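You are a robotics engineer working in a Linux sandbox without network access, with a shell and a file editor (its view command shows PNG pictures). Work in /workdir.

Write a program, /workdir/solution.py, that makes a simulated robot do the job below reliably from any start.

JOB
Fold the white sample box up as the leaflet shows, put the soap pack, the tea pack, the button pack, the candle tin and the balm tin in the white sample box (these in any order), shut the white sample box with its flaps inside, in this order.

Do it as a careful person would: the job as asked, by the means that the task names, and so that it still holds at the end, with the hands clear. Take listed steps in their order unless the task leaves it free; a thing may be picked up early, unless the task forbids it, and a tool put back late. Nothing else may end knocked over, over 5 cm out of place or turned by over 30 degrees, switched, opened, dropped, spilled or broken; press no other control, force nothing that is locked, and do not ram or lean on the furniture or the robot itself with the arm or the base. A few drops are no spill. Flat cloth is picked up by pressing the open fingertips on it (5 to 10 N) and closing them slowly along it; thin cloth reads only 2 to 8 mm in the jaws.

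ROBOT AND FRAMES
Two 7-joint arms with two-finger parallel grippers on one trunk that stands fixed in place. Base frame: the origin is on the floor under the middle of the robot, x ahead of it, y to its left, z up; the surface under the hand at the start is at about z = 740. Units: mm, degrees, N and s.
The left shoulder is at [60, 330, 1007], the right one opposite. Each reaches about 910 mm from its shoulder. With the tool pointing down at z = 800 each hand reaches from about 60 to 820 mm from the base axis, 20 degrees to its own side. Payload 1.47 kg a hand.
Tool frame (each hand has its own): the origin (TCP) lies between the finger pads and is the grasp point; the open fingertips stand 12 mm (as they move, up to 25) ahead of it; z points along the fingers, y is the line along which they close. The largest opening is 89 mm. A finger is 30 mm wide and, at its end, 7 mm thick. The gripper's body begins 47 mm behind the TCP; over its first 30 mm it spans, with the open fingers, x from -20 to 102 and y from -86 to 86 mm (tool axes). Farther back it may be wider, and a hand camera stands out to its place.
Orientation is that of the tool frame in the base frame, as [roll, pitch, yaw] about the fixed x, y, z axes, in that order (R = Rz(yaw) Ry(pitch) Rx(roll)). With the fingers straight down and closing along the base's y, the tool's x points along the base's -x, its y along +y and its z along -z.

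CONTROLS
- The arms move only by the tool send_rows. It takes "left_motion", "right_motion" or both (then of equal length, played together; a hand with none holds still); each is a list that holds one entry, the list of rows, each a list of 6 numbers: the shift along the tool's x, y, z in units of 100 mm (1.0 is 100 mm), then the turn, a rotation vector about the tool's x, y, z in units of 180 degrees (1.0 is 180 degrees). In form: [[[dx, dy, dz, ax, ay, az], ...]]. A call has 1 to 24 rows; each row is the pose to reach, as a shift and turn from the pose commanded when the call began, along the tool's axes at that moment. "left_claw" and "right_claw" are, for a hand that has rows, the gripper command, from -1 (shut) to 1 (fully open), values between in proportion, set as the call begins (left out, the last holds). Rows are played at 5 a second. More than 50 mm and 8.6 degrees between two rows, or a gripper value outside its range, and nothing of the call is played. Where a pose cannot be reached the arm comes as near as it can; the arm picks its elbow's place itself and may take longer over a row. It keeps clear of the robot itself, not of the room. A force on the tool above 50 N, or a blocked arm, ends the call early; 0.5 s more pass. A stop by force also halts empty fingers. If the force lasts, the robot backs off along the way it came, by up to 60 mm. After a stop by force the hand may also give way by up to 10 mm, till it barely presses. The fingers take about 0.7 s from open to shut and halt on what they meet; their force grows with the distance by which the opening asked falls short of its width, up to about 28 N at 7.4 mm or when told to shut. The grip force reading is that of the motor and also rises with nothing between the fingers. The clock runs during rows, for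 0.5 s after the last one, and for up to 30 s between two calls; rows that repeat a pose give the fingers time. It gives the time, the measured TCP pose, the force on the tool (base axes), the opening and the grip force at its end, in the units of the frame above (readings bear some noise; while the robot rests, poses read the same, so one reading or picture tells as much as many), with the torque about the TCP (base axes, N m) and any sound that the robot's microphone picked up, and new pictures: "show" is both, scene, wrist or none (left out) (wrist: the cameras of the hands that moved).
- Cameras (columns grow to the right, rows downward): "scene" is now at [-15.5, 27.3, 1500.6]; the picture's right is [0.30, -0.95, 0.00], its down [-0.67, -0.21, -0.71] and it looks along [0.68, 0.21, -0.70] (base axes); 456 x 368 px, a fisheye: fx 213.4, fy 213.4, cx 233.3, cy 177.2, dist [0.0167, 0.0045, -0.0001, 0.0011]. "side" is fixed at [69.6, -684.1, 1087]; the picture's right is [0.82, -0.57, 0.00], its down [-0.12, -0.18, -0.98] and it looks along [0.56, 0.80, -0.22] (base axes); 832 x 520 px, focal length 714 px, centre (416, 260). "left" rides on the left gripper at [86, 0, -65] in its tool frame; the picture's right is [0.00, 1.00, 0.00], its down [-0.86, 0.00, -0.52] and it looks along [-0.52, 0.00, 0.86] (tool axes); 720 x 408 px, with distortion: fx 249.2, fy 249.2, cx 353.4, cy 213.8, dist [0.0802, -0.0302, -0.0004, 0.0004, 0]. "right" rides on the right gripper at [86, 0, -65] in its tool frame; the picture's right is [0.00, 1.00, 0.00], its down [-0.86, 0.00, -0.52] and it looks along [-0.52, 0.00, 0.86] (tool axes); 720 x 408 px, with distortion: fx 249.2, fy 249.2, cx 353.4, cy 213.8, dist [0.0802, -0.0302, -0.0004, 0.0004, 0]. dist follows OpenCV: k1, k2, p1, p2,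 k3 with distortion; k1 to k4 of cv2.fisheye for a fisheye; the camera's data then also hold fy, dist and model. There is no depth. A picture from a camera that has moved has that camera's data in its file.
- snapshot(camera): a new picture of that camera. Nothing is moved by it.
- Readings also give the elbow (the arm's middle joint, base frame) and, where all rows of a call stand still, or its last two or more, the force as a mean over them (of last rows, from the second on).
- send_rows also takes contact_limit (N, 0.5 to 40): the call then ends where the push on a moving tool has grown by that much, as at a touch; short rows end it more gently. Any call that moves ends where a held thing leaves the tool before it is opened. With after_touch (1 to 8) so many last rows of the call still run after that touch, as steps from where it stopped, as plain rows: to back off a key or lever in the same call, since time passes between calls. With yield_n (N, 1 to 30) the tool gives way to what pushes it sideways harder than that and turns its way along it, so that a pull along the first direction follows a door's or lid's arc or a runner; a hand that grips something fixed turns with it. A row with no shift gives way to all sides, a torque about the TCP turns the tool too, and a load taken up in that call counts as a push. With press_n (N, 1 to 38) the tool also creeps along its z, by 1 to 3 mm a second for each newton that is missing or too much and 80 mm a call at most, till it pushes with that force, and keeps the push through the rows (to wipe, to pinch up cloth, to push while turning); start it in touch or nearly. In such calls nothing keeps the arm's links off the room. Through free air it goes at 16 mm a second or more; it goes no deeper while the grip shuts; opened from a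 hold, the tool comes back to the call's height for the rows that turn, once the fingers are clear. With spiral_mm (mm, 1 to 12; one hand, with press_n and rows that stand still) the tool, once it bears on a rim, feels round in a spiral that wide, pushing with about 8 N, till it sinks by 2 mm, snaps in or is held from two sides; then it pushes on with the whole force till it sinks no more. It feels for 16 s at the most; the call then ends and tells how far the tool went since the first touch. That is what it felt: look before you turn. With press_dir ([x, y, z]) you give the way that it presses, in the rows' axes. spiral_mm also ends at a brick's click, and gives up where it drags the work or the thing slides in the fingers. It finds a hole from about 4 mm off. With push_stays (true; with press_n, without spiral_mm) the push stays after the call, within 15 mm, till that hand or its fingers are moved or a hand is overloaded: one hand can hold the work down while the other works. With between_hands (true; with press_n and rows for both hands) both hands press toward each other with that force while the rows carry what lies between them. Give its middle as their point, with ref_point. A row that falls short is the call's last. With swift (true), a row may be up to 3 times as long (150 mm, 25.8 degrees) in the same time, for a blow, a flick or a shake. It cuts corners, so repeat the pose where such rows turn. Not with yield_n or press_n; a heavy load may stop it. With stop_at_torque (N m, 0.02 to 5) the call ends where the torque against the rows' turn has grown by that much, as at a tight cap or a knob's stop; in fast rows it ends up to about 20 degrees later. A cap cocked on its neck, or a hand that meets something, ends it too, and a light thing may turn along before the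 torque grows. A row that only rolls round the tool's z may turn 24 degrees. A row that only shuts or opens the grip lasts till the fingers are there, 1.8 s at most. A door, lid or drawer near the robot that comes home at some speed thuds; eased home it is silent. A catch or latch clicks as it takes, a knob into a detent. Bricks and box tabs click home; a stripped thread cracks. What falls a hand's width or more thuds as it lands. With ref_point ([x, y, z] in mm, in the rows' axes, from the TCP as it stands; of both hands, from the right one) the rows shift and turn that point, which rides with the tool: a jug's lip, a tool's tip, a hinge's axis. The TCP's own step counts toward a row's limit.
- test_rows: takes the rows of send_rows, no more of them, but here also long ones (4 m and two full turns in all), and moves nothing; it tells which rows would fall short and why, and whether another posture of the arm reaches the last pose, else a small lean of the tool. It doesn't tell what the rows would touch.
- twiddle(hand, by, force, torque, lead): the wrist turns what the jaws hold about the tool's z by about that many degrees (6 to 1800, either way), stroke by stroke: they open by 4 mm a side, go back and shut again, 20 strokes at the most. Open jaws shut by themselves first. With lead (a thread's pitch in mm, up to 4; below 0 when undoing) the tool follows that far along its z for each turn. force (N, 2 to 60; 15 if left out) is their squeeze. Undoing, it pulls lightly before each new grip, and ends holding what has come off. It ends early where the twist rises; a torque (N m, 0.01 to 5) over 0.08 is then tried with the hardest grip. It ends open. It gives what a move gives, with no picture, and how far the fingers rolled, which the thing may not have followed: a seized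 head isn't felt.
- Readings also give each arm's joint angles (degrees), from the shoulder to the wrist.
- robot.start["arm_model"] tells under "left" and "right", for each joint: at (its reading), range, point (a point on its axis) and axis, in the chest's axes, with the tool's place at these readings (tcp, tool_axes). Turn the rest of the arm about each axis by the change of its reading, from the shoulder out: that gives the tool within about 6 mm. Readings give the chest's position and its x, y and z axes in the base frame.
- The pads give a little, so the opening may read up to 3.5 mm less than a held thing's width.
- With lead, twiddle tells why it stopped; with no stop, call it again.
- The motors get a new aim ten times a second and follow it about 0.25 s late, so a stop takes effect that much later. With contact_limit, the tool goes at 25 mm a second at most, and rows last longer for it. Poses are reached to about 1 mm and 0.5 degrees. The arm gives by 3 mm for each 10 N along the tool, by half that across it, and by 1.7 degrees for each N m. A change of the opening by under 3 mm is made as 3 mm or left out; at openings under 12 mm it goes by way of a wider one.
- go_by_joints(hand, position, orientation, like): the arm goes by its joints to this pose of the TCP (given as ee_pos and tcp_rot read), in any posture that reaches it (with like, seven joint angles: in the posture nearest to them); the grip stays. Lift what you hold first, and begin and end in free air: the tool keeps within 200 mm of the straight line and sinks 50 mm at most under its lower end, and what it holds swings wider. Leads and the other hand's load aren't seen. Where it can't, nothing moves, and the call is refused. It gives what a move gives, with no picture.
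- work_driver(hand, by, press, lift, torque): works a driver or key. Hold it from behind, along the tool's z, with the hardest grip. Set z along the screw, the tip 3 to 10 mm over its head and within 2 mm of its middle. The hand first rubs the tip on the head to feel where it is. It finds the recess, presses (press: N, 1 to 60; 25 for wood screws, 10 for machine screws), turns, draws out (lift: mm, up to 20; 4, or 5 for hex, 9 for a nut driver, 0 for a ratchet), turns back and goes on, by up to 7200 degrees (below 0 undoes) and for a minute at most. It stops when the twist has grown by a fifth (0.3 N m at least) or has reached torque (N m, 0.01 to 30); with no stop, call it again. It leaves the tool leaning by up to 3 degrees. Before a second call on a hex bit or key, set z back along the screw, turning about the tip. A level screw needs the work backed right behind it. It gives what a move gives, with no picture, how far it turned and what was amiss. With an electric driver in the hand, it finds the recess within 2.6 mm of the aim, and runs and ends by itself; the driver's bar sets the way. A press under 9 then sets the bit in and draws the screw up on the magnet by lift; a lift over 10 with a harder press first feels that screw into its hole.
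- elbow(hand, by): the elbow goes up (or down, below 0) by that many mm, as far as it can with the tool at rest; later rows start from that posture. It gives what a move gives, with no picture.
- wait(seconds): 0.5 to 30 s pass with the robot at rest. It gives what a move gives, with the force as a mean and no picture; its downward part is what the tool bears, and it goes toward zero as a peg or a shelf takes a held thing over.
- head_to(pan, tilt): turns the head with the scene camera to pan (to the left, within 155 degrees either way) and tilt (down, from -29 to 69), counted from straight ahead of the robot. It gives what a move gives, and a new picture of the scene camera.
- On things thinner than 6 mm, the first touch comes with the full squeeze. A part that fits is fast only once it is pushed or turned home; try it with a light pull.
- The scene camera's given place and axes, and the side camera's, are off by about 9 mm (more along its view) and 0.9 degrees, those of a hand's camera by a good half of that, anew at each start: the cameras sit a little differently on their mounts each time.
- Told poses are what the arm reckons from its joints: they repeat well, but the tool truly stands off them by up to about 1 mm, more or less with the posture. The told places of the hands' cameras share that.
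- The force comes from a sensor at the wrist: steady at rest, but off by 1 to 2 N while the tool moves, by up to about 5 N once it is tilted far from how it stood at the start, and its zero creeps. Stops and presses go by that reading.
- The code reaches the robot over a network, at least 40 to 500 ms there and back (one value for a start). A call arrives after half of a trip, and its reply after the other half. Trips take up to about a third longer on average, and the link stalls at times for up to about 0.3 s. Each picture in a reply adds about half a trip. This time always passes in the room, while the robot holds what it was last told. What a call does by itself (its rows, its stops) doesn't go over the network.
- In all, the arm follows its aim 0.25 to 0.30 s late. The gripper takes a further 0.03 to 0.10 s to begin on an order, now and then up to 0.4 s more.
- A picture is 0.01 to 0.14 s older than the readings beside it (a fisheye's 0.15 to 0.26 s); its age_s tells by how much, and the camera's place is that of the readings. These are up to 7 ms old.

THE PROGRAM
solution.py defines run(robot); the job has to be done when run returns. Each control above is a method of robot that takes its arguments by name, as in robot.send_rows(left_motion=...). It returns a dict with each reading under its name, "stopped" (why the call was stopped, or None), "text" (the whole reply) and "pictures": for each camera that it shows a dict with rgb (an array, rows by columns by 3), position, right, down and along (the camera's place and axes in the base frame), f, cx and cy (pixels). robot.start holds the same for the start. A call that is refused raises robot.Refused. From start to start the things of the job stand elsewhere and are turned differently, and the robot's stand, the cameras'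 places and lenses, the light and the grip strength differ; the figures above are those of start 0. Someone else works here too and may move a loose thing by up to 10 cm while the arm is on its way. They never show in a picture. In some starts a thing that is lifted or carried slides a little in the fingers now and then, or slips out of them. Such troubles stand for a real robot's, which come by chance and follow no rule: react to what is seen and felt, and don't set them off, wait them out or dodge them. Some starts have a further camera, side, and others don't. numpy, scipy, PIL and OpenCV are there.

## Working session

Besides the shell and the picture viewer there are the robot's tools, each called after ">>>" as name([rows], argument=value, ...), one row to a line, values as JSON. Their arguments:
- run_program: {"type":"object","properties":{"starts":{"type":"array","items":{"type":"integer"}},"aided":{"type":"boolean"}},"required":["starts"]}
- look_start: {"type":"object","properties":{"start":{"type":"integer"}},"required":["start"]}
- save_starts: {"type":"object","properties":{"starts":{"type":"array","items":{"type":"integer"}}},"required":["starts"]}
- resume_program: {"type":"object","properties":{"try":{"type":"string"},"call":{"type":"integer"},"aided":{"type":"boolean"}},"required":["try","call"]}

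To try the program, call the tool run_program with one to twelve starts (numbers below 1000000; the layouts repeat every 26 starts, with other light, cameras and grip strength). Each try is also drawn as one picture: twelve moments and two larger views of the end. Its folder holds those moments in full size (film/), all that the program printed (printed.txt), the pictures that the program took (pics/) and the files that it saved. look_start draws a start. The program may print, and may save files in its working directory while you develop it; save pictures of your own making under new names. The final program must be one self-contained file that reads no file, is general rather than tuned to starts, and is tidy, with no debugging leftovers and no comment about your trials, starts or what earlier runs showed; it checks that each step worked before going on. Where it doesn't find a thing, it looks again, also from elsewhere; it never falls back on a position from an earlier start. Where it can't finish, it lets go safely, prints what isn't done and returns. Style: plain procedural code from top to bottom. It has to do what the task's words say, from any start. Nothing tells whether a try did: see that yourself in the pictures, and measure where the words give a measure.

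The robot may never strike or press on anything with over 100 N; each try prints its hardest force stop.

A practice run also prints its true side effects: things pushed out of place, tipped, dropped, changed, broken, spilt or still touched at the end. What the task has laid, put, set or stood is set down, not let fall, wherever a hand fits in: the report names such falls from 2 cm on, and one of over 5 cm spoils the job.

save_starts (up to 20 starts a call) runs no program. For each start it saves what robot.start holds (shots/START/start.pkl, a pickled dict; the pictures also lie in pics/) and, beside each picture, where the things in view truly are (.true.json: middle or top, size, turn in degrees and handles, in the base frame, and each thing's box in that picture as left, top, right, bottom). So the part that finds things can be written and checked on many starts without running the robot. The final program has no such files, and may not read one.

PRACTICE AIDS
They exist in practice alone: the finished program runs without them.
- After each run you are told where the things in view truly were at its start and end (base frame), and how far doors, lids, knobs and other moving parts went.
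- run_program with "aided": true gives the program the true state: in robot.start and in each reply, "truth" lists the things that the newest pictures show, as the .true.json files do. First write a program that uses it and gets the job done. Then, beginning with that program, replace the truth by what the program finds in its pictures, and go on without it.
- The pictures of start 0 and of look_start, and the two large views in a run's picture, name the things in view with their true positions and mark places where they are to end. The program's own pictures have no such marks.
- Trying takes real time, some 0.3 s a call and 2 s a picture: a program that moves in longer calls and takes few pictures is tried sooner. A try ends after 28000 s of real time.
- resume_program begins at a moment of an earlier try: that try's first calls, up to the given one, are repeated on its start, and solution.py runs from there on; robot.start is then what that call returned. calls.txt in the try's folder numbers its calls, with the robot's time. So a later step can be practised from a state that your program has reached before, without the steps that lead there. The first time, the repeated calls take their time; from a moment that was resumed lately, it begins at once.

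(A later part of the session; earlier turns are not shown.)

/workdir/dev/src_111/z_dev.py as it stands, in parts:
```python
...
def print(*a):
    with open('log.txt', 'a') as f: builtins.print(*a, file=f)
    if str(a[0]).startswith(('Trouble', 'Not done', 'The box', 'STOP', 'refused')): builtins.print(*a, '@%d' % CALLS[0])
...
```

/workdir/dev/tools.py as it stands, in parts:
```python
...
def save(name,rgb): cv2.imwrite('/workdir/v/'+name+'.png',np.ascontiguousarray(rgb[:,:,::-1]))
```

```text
truly, at the start (base frame, mm): white sample box middle [627.0, 169.0, 741.0], turned 2.0 degrees; soap pack middle [575.0, -106.0, 749.0], turned -172.0 degrees; white sample box inside top [627.0, 170.0, 743.0], turned 2.0 degrees; tea pack middle [785.0, -136.0, 749.0], turned 125.0 degrees; button pack middle [669.0, -118.0, 748.0], turned 119.0 degrees; candle tin middle [871.0, -163.0, 749.0], turned -139.0 degrees; balm tin middle [611.0, -195.0, 749.0], turned 92.0 degrees; white sample box inner wall middle [634.0, 6.0, 741.0], turned to -0.0 degrees (shut 90.0, open 0.0); white sample box left front ear middle [519.0, 62.0, 741.0], turned to -0.0 degrees (shut 90.0, open 0.0); white sample box left side middle [514.0, 164.0, 741.0], turned to -0.0 degrees (shut 90.0, open 0.0); white sample box wall top middle [633.0, 36.0, 741.0], turned to -0.0 degrees (shut 90.0, open 0.0); white sample box left back ear middle [511.0, 267.0, 741.0], turned to 0.0 degrees (shut 90.0, open 0.0); white sample box front wall middle [632.0, 65.0, 741.0], turned to -0.0 degrees (shut 90.0, open 0.0); white sample box back wall middle [623.0, 272.0, 741.0], turned to -0.0 degrees (shut 90.0, open 0.0); white sample box left lid wing middle [517.0, 369.0, 741.0], turned to 0.0 degrees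 (shut 90.0, open 0.0)
truly, at the end (base frame, mm): white sample box middle [467.0, -137.0, 741.0], turned 0.0 degrees; soap pack middle [411.0, -160.0, 752.0], turned 90.0 degrees; white sample box inside top [467.0, -136.0, 743.0], turned 0.0 degrees; tea pack middle [519.0, -161.0, 752.0], turned 90.0 degrees; button pack middle [463.0, -160.0, 751.0], turned 0.0 degrees; candle tin middle [432.0, -99.0, 752.0], turned -141.0 degrees; balm tin middle [498.0, -98.0, 752.0], turned 64.0 degrees; white sample box wall top middle [467.0, -211.0, 794.0], turned to 91.6 degrees (shut 90.0, open 0.0); white sample box right front ear middle [525.0, -211.0, 768.0], turned to 89.6 degrees (shut 90.0, open 0.0); white sample box front wall middle [467.0, -214.0, 768.0], turned to 89.5 degrees (shut 90.0, open 0.0); white sample box inner wall middle [467.0, -207.0, 768.0], turned to 87.6 degrees (shut 90.0, open 0.0); white sample box lid flap middle [467.0, -204.0, 766.0], turned to 87.3 degrees (shut 90.0, open 0.0); white sample box lid middle [467.0, -132.0, 791.0], turned to 92.8 degrees (shut 90.0, open 0.0); white sample box left front ear middle [410.0, -211.0, 768.0], turned to 89.6 degrees (shut 90.0, open 0.0); white sample box right lid wing middle [549.0, -134.0, 771.0], turned to 89.0 degrees (shut 90.0, open 0.0); white sample box right side middle [554.0, -137.0, 768.0], turned to 89.5 degrees (shut 90.0, open 0.0)
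truly, parts that move: white sample box inner wall turns from 90 (shut) to 0 (open) degrees: -0 at the start, -0 to 109.6 on the way, 87.6 at the end; white sample box left front ear turns from 90 (shut) to 0 (open) degrees: -0 at the start, -37 to 151.3 on the way, 89.6 at the end; white sample box left side turns from 90 (shut) to 0 (open) degrees: -0 at the start, -0 to 148.9 on the way, 89.5 at the end; white sample box wall top turns from 90 (shut) to 0 (open) degrees: -0 at the start, -0 to 97.3 on the way, 91.6 at the end; white sample box left back ear turns from 90 (shut) to 0 (open) degrees: 0 at the start, -37 to 154.3 on the way, 89.6 at the end; white sample box front wall turns from 90 (shut) to 0 (open) degrees: -0 at the start, -0 to 90 on the way, 89.5 at the end; white sample box back wall turns from 90 (shut) to 0 (open) degrees: -0 at the start, -0.2 to 90.5 on the way, 89.8 at the end; white sample box left lid wing turns from 90 (shut) to 0 (open) degrees: 0 at the start, 0 to 149.6 on the way, 89 at the end
The box is folded, packed and shut.

start 115: the program ran to its end; ended at 1015 s after 487 calls; force stops 0; side effects: none; picture: runs/111_start115/film.png
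truly, at the start (base frame, mm): white sample box middle [520.0, 192.0, 741.0], turned 68.0 degrees; soap pack middle [701.0, -16.0, 749.0], turned 176.0 degrees; white sample box inside top [519.0, 192.0, 743.0], turned 68.0 degrees; tea pack middle [396.0, -119.0, 749.0], turned 26.0 degrees; button pack middle [701.0, -120.0, 748.0], turned -9.0 degrees; candle tin middle [546.0, -59.0, 749.0], turned 73.0 degrees; balm tin middle [475.0, -40.0, 749.0], turned 104.0 degrees; white sample box back wall middle [425.0, 231.0, 741.0], turned to -0.0 degrees (shut 90.0, open 0.0); white sample box left side middle [477.0, 87.0, 741.0], turned to -0.0 degrees (shut 90.0, open 0.0); white sample box right side middle [563.0, 296.0, 741.0], turned to -0.0 degrees (shut 90.0, open 0.0); white sample box left back ear middle [382.0, 126.0, 741.0], turned to 0.0 degrees (shut 90.0, open 0.0); white sample box right back ear middle [468.0, 335.0, 741.0], turned to 0.0 degrees (shut 90.0, open 0.0); white sample box front wall middle [616.0, 152.0, 741.0], turned to -0.0 degrees (shut 90.0, open 0.0); white sample box lid middle [334.0, 268.0, 741.0], turned to 0.0 degrees (shut 90.0, open 0.0); white sample box wall top middle [643.0, 141.0, 741.0], turned to -0.0 degrees (shut 90.0, open 0.0); white sample box left front ear middle [572.0, 48.0, 741.0], turned to -0.0 degrees (shut 90.0, open 0.0)
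truly, at the end (base frame, mm): white sample box middle [467.0, -137.0, 741.0], turned 0.0 degrees; soap pack middle [413.0, -159.0, 752.0], turned 90.0 degrees; white sample box inside top [467.0, -135.0, 743.0], turned 0.0 degrees; tea pack middle [519.0, -157.0, 752.0], turned -90.0 degrees; button pack middle [463.0, -158.0, 751.0], turned 0.0 degrees; candle tin middle [431.0, -100.0, 752.0], turned 34.0 degrees; balm tin middle [498.0, -99.0, 752.0], turned 64.0 degrees; white sample box wall top middle [467.0, -210.0, 795.0], turned to 89.0 degrees (shut 90.0, open 0.0); white sample box right front ear middle [524.0, -210.0, 768.0], turned to 89.6 degrees (shut 90.0, open 0.0); white sample box front wall middle [467.0, -213.0, 768.0], turned to 89.5 degrees (shut 90.0, open 0.0); white sample box inner wall middle [467.0, -206.0, 768.0], turned to 90.2 degrees (shut 90.0, open 0.0); white sample box lid flap middle [467.0, -203.0, 766.0], turned to 86.9 degrees (shut 90.0, open 0.0); white sample box lid middle [467.0, -131.0, 791.0], turned to 93.1 degrees (shut 90.0, open 0.0); white sample box left front ear middle [409.0, -210.0, 768.0], turned to 89.6 degrees (shut 90.0, open 0.0); white sample box right lid wing middle [549.0, -133.0, 771.0], turned to 90.1 degrees (shut 90.0, open 0.0); white sample box right side middle [553.0, -137.0, 768.0], turned to 89.8 degrees (shut 90.0, open 0.0)
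truly, parts that move: white sample box back wall turns from 90 (shut) to 0 (open) degrees: -0 at the start, -0.3 to 90.5 on the way, 89.4 at the end; white sample box left side turns from 90 (shut) to 0 (open) degrees: -0 at the start, -0 to 147.2 on the way, 89.6 at the end; white sample box right side turns from 90 (shut) to 0 (open) degrees: -0 at the start, -0 to 150.4 on the way, 89.8 at the end; white sample box left back ear turns from 90 (shut) to 0 (open) degrees: 0 at the start, -29.5 to 152.7 on the way, 89.6 at the end; white sample box right back ear turns from 90 (shut) to 0 (open) degrees: 0 at the start, -42.6 to 152.9 on the way, 89.8 at the end; white sample box front wall turns from 90 (shut) to 0 (open) degrees: -0 at the start, -0.2 to 90 on the way, 89.5 at the end; white sample box lid turns from 90 (shut) to 0 (open) degrees: 0 at the start, -0.3 to 93.1 on the way, 93.1 at the end; white sample box wall top turns from 90 (shut) to 0 (open) degrees: -0 at the start, -0 to 97.4 on the way, 89 at the end
The box is folded, packed and shut.

start 116: the program ran to its end; ended at 1165 s after 583 calls; force stops 0; side effects: none; picture: runs/111_start116/film.png
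truly, at the start (base frame, mm): white sample box middle [534.0, 253.0, 741.0], turned 178.0 degrees; soap pack middle [481.0, -228.0, 749.0], turned -32.0 degrees; white sample box inside top [534.0, 252.0, 743.0], turned 178.0 degrees; tea pack middle [437.0, -138.0, 749.0], turned -43.0 degrees; button pack middle [608.0, -148.0, 748.0], turned -73.0 degrees; candle tin middle [691.0, -184.0, 749.0], turned 137.0 degrees; balm tin middle [751.0, -89.0, 749.0], turned -25.0 degrees; white sample box right back ear middle [417.0, 156.0, 741.0], turned to 0.0 degrees (shut 90.0, open 0.0); white sample box right side middle [421.0, 258.0, 741.0], turned to -0.0 degrees (shut 90.0, open 0.0); white sample box back wall middle [530.0, 150.0, 741.0], turned to -0.0 degrees (shut 90.0, open 0.0); white sample box right lid wing middle [423.0, 53.0, 741.0], turned to 0.0 degrees (shut 90.0, open 0.0); white sample box lid flap middle [522.0, -41.0, 741.0], turned to 0.0 degrees (shut 90.0, open 0.0); white sample box lid middle [526.0, 52.0, 741.0], turned to 0.0 degrees (shut 90.0, open 0.0); white sample box right front ear middle [426.0, 361.0, 741.0], turned to -0.0 degrees (shut 90.0, open 0.0); white sample box front wall middle [539.0, 357.0, 741.0], turned to -0.0 degrees (shut 90.0, open 0.0); white sample box left back ear middle [643.0, 146.0, 741.0], turned to 0.0 degrees (shut 90.0, open 0.0)
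truly, at the end (base frame, mm): white sample box middle [469.0, -138.0, 741.0], turned 1.0 degrees; soap pack middle [413.0, -162.0, 752.0], turned -89.0 degrees; white sample box inside top [469.0, -136.0, 743.0], turned 1.0 degrees; tea pack middle [522.0, -161.0, 752.0], turned -89.0 degrees; button pack middle [467.0, -160.0, 751.0], turned -179.0 degrees; candle tin middle [436.0, -103.0, 752.0], turned 121.0 degrees; balm tin middle [498.0, -100.0, 752.0], turned -28.0 degrees; white sample box wall top middle [470.0, -212.0, 795.0], turned to 89.5 degrees (shut 90.0, open 0.0); white sample box right front ear middle [527.0, -211.0, 768.0], turned to 89.6 degrees (shut 90.0, open 0.0); white sample box front wall middle [470.0, -215.0, 768.0], turned to 89.5 degrees (shut 90.0, open 0.0); white sample box inner wall middle [470.0, -208.0, 768.0], turned to 89.7 degrees (shut 90.0, open 0.0); white sample box lid flap middle [470.0, -204.0, 769.0], turned to 88.0 degrees (shut 90.0, open 0.0); white sample box lid middle [469.0, -132.0, 793.0], turned to 92.1 degrees (shut 90.0, open 0.0); white sample box left front ear middle [413.0, -212.0, 768.0], turned to 89.6 degrees (shut 90.0, open 0.0); white sample box right lid wing middle [551.0, -134.0, 773.0], turned to 88.7 degrees (shut 90.0, open 0.0); white sample box right side middle [555.0, -137.0, 768.0], turned to 90.1 degrees (shut 90.0, open 0.0)
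truly, parts that move: white sample box right back ear turns from 90 (shut) to 0 (open) degrees: 0 at the start, -48.2 to 151.5 on the way, 89.6 at the end; white sample box right side turns from 90 (shut) to 0 (open) degrees: -0 at the start, -0 to 151.9 on the way, 90.1 at the end; white sample box back wall turns from 90 (shut) to 0 (open) degrees: -0 at the start, -0.2 to 90.5 on the way, 89.2 at the end; white sample box right lid wing turns from 90 (shut) to 0 (open) degrees: 0 at the start, 0 to 149.2 on the way, 88.7 at the end; white sample box lid flap turns from 90 (shut) to 0 (open) degrees: 0 at the start, -0.1 to 125.5 on the way, 88 at the end; white sample box lid turns from 90 (shut) to 0 (open) degrees: 0 at the start, -0.3 to 92.1 on the way, 92.1 at the end; white sample box right front ear turns from 90 (shut) to 0 (open) degrees: -0 at the start, -48.2 to 151.5 on the way, 89.6 at the end; white sample box front wall turns from 90 (shut) to 0 (open) degrees: -0 at the start, -0 to 89.9 on the way, 89.5 at the end
The box is folded, packed and shut.

start 117: the program ran to its end; ended at 968 s after 485 calls; force stops 0; side effects: none; picture: runs/111_start117/film.png
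truly, at the start (base frame, mm): white sample box middle [572.0, 226.0, 741.0], turned 23.0 degrees; soap pack middle [571.0, -132.0, 749.0], turned -89.0 degrees; white sample box inside top [572.0, 228.0, 743.0], turned 23.0 degrees; tea pack middle [385.0, -4.0, 749.0], turned 68.0 degrees; button pack middle [723.0, -194.0, 748.0], turned 101.0 degrees; candle tin middle [442.0, -200.0, 749.0], turned 79.0 degrees; balm tin middle [685.0, -106.0, 749.0], turned -69.0 degrees; white sample box left side middle [468.0, 182.0, 741.0], turned to -0.0 degrees (shut 90.0, open 0.0); white sample box left front ear middle [508.0, 88.0, 741.0], turned to -0.0 degrees (shut 90.0, open 0.0); white sample box left back ear middle [428.0, 277.0, 741.0], turned to 0.0 degrees (shut 90.0, open 0.0); white sample box front wall middle [613.0, 131.0, 741.0], turned to -0.0 degrees (shut 90.0, open 0.0); white sample box back wall middle [532.0, 321.0, 741.0], turned to -0.0 degrees (shut 90.0, open 0.0); white sample box wall top middle [624.0, 103.0, 741.0], turned to -0.0 degrees (shut 90.0, open 0.0); white sample box inner wall middle [636.0, 76.0, 741.0], turned to -0.0 degrees (shut 90.0, open 0.0); white sample box left lid wing middle [399.0, 375.0, 741.0], turned to 0.0 degrees (shut 90.0, open 0.0); white sample box lid middle [494.0, 411.0, 741.0], turned to 0.0 degrees (shut 90.0, open 0.0)
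truly, at the end (base frame, mm): white sample box middle [471.0, -139.0, 741.0], turned 1.0 degrees; soap pack middle [416.0, -164.0, 752.0], turned -90.0 degrees; white sample box inside top [471.0, -138.0, 743.0], turned 1.0 degrees; tea pack middle [524.0, -161.0, 752.0], turned -90.0 degrees; button pack middle [466.0, -162.0, 751.0], turned 180.0 degrees; candle tin middle [436.0, -102.0, 752.0], turned 51.0 degrees; balm tin middle [501.0, -102.0, 752.0], turned -93.0 degrees; white sample box wall top middle [472.0, -213.0, 794.0], turned to 90.6 degrees (shut 90.0, open 0.0); white sample box right front ear middle [530.0, -212.0, 768.0], turned to 89.6 degrees (shut 90.0, open 0.0); white sample box front wall middle [472.0, -216.0, 768.0], turned to 89.5 degrees (shut 90.0, open 0.0); white sample box inner wall middle [472.0, -209.0, 768.0], turned to 88.6 degrees (shut 90.0, open 0.0); white sample box lid flap middle [472.0, -205.0, 766.0], turned to 86.9 degrees (shut 90.0, open 0.0); white sample box lid middle [471.0, -134.0, 791.0], turned to 93.1 degrees (shut 90.0, open 0.0); white sample box left front ear middle [415.0, -213.0, 768.0], turned to 89.6 degrees (shut 90.0, open 0.0); white sample box right lid wing middle [554.0, -135.0, 771.0], turned to 88.3 degrees (shut 90.0, open 0.0); white sample box right side middle [558.0, -139.0, 768.0], turned to 89.5 degrees (shut 90.0, open 0.0)
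truly, parts that move: white sample box left side turns from 90 (shut) to 0 (open) degrees: -0 at the start, -0 to 148.2 on the way, 89.6 at the end; white sample box left front ear turns from 90 (shut) to 0 (open) degrees: -0 at the start, -34 to 153.5 on the way, 89.6 at the end; white sample box left back ear turns from 90 (shut) to 0 (open) degrees: 0 at the start, -33.9 to 153.4 on the way, 89.6 at the end; white sample box front wall turns from 90 (shut) to 0 (open) degrees: -0 at the start, -0 to 89.9 on the way, 89.5 at the end; white sample box back wall turns from 90 (shut) to 0 (open) degrees: -0 at the start, -0.2 to 90.5 on the way, 89.3 at the end; white sample box wall top turns from 90 (shut) to 0 (open) degrees: -0 at the start, -0 to 97.2 on the way, 90.6 at the end; white sample box inner wall turns from 90 (shut) to 0 (open) degrees: -0 at the start, -0 to 108.5 on the way, 88.6 at the end; white sample box left lid wing turns from 90 (shut) to 0 (open) degrees: 0 at the start, 0 to 148.1 on the way, 88 at the end
The box is folded, packed and shut.
```

```bash
cd /workdir/runs; ls 111_start106 111_start106/film; python3 - <<'E'
from PIL import Image, ImageDraw
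import glob
W,H=420,300
m=Image.new('RGB',(W*4,H*3))
for i,s in enumerate(range(106,118)):
    p=sorted(glob.glob(f'111_start{s}/pics/*_right.png'))[-1]
    im=Image.open(p).convert('RGB')
    w,h=im.size
    im=im.crop((w//2-200,30,w//2+200,316)).resize((W,H))
    ImageDraw.Draw(im).text((5,5),f'{s} {p.split("/")[-1]}',fill='yellow')
    m.paste(im,((i%4)*W,(i//4)*H))
m.save('/workdir/v/end111.png')
E
grep -n -i "limit\|50 N" 111_start110/calls.txt | grep -v contact_limit | head -5; head -c 600 111_start110/calls.txt
```

```text
111_start106:
calls.txt
film
film.png
pics
printed.txt
solution.py

111_start106/film:
00_0s.png
01_31s.png
02_80s.png
03_118s.png
04_171s.png
05_273s.png
06_379s.png
07_596s.png
08_698s.png
09_824s.png
10_1019s.png
11_1180s.png
1 0.2 s snapshot
2 0.9 s snapshot
3 2.6 s send_rows
4 8.5 s go_by_joints
5 10.0 s send_rows
6 15.6 s go_by_joints
7 16.0 s snapshot
8 16.7 s snapshot
9 19.5 s send_rows
10 23.8 s send_rows
11 25.3 s send_rows
12 26.8 s send_rows
13 28.9 s send_rows
14 30.6 s go_by_joints
15 31.0 s snapshot
16 31.6 s snapshot
17 32.2 s snapshot
18 33.7 s snapshot
19 37.6 s send_rows
20 40.6 s go_by_joints
21 42.2 s send_rows
22 42.6 s snapshot
23 44.3 s send_rows
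24 48.0 s send_rows
25 49.9 s send_rows
26 52.8 s send_rows
27 54.4 s send_rows
28 56.6 s send_rows
29 58.1 s send_rows
30 60.8 s send_rows
31 62.5 s 
```

View /workdir/v/end111.png

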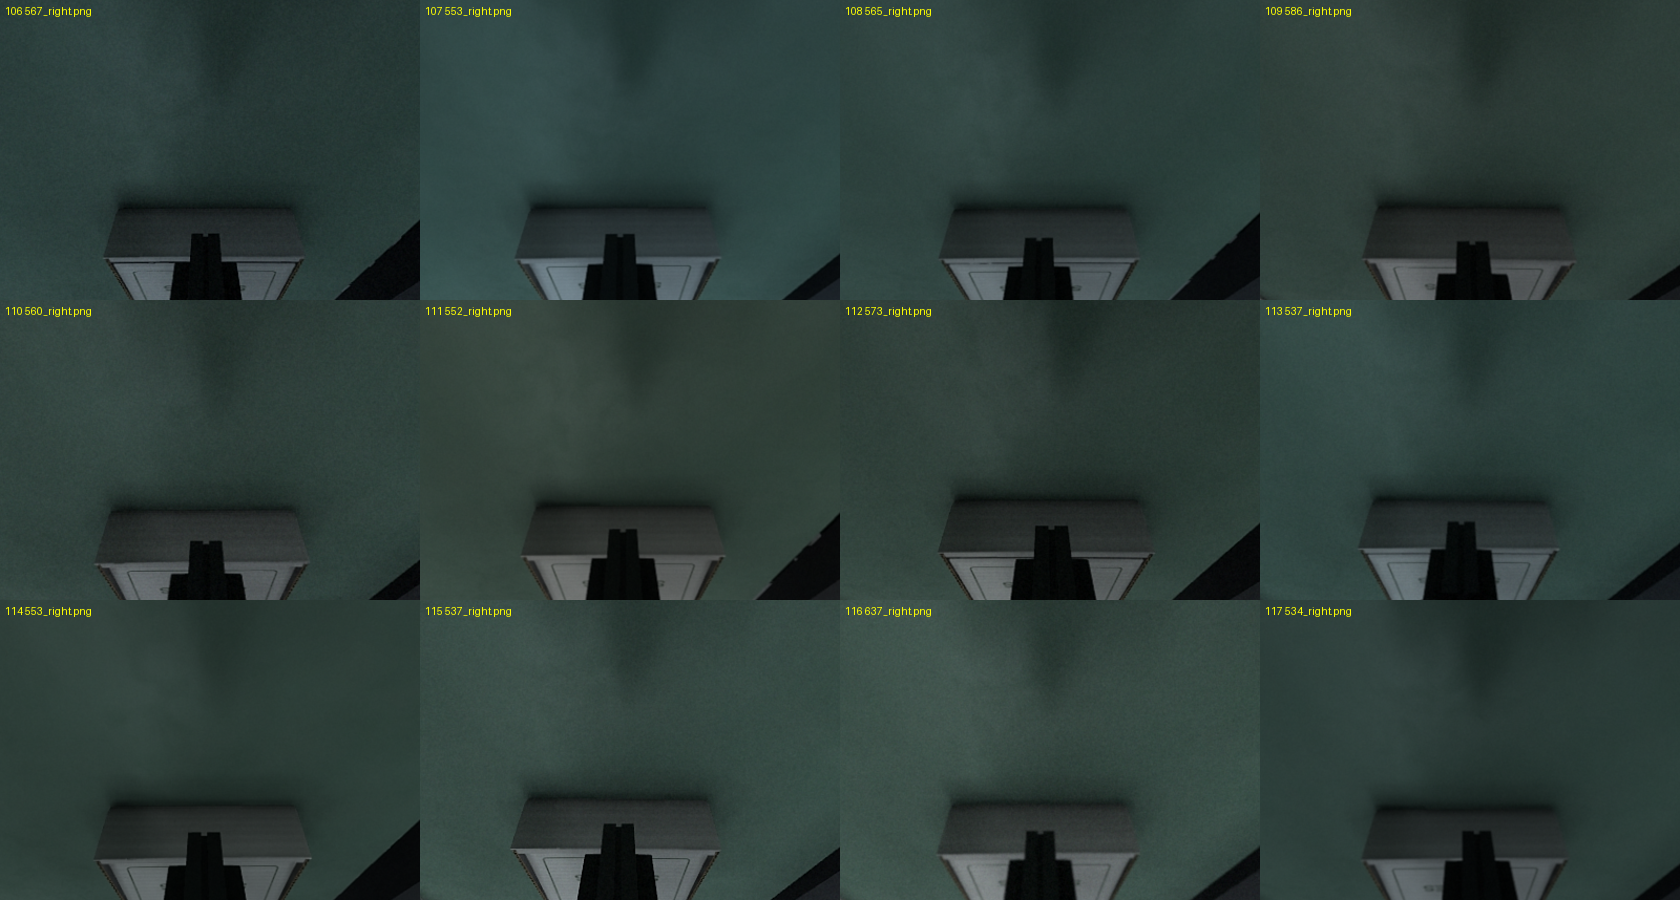

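```bash
cd /workdir/runs; python3 - <<'E'
def seq(s):
    out=[];prev=None
    for l in open(f'111_start{s}/calls.txt'):
        n,t,_,k=l.split()[:4]
        c={'snapshot':'s','send_rows':'.','go_by_joints':'J','wait':'W'}.get(k,'?')
        out.append(c)
    return ''.join(out)
for s in (110,111):
    q=seq(s)
    print(s)
    for i in range(0,len(q),100): print('%3d'%i,q[i:i+100])
E
md5sum /workdir/solution.py
```

```text
110
  0 ss.J.Jss.....Jssss.J.s........J.s........J.s........J.s........J.s........Js.J.J.......s........s.s.
100 s.s.J.Js.s.s.J.J.Jss............W..ss.............J.Jss.J.Jss...........W..ss..J......W....ss......W
200 ....ss......W....ss......W....ss....ss..............W.........................ss.......ss.J.........
300 ..W..ss...........W..ss..J...........W..ss.ss.......W...ss...W.....s..s.J.s...........s.s.J.s.......
400 ....s.s.J.s...........s.s.J.s...........s.s.........J.s...........s.s.s.s.s.s.s.s..............W....
500 Wss.J.J
111
  0 ss.J.Jss.....Jssss.J.s........J.s......J.Js.J.s........J.s........J.s........J.s........Js.J.......s
100 ........s........s.s.s.s.J.Js.s.s.J.J.Jss............W..ss...........W..ss..J......W....ss......W...
200 .ss......W....ss......W....ss....ss..............W.........................ss.......ss.J...........W
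300 ..ss...........W..ss..J...........W..ss.ss.......W...ss...W.....s..s.J.s...........s.s.J.s..........
400 .s.s.J.s...........s.s.J.s...........s.s.........J.s...........s.s.s.s.s.s.s..............W....Wss.J
500 .J
926a0e1f0d8cd1d0bd485a0b0aec74f1  /workdir/solution.py
```

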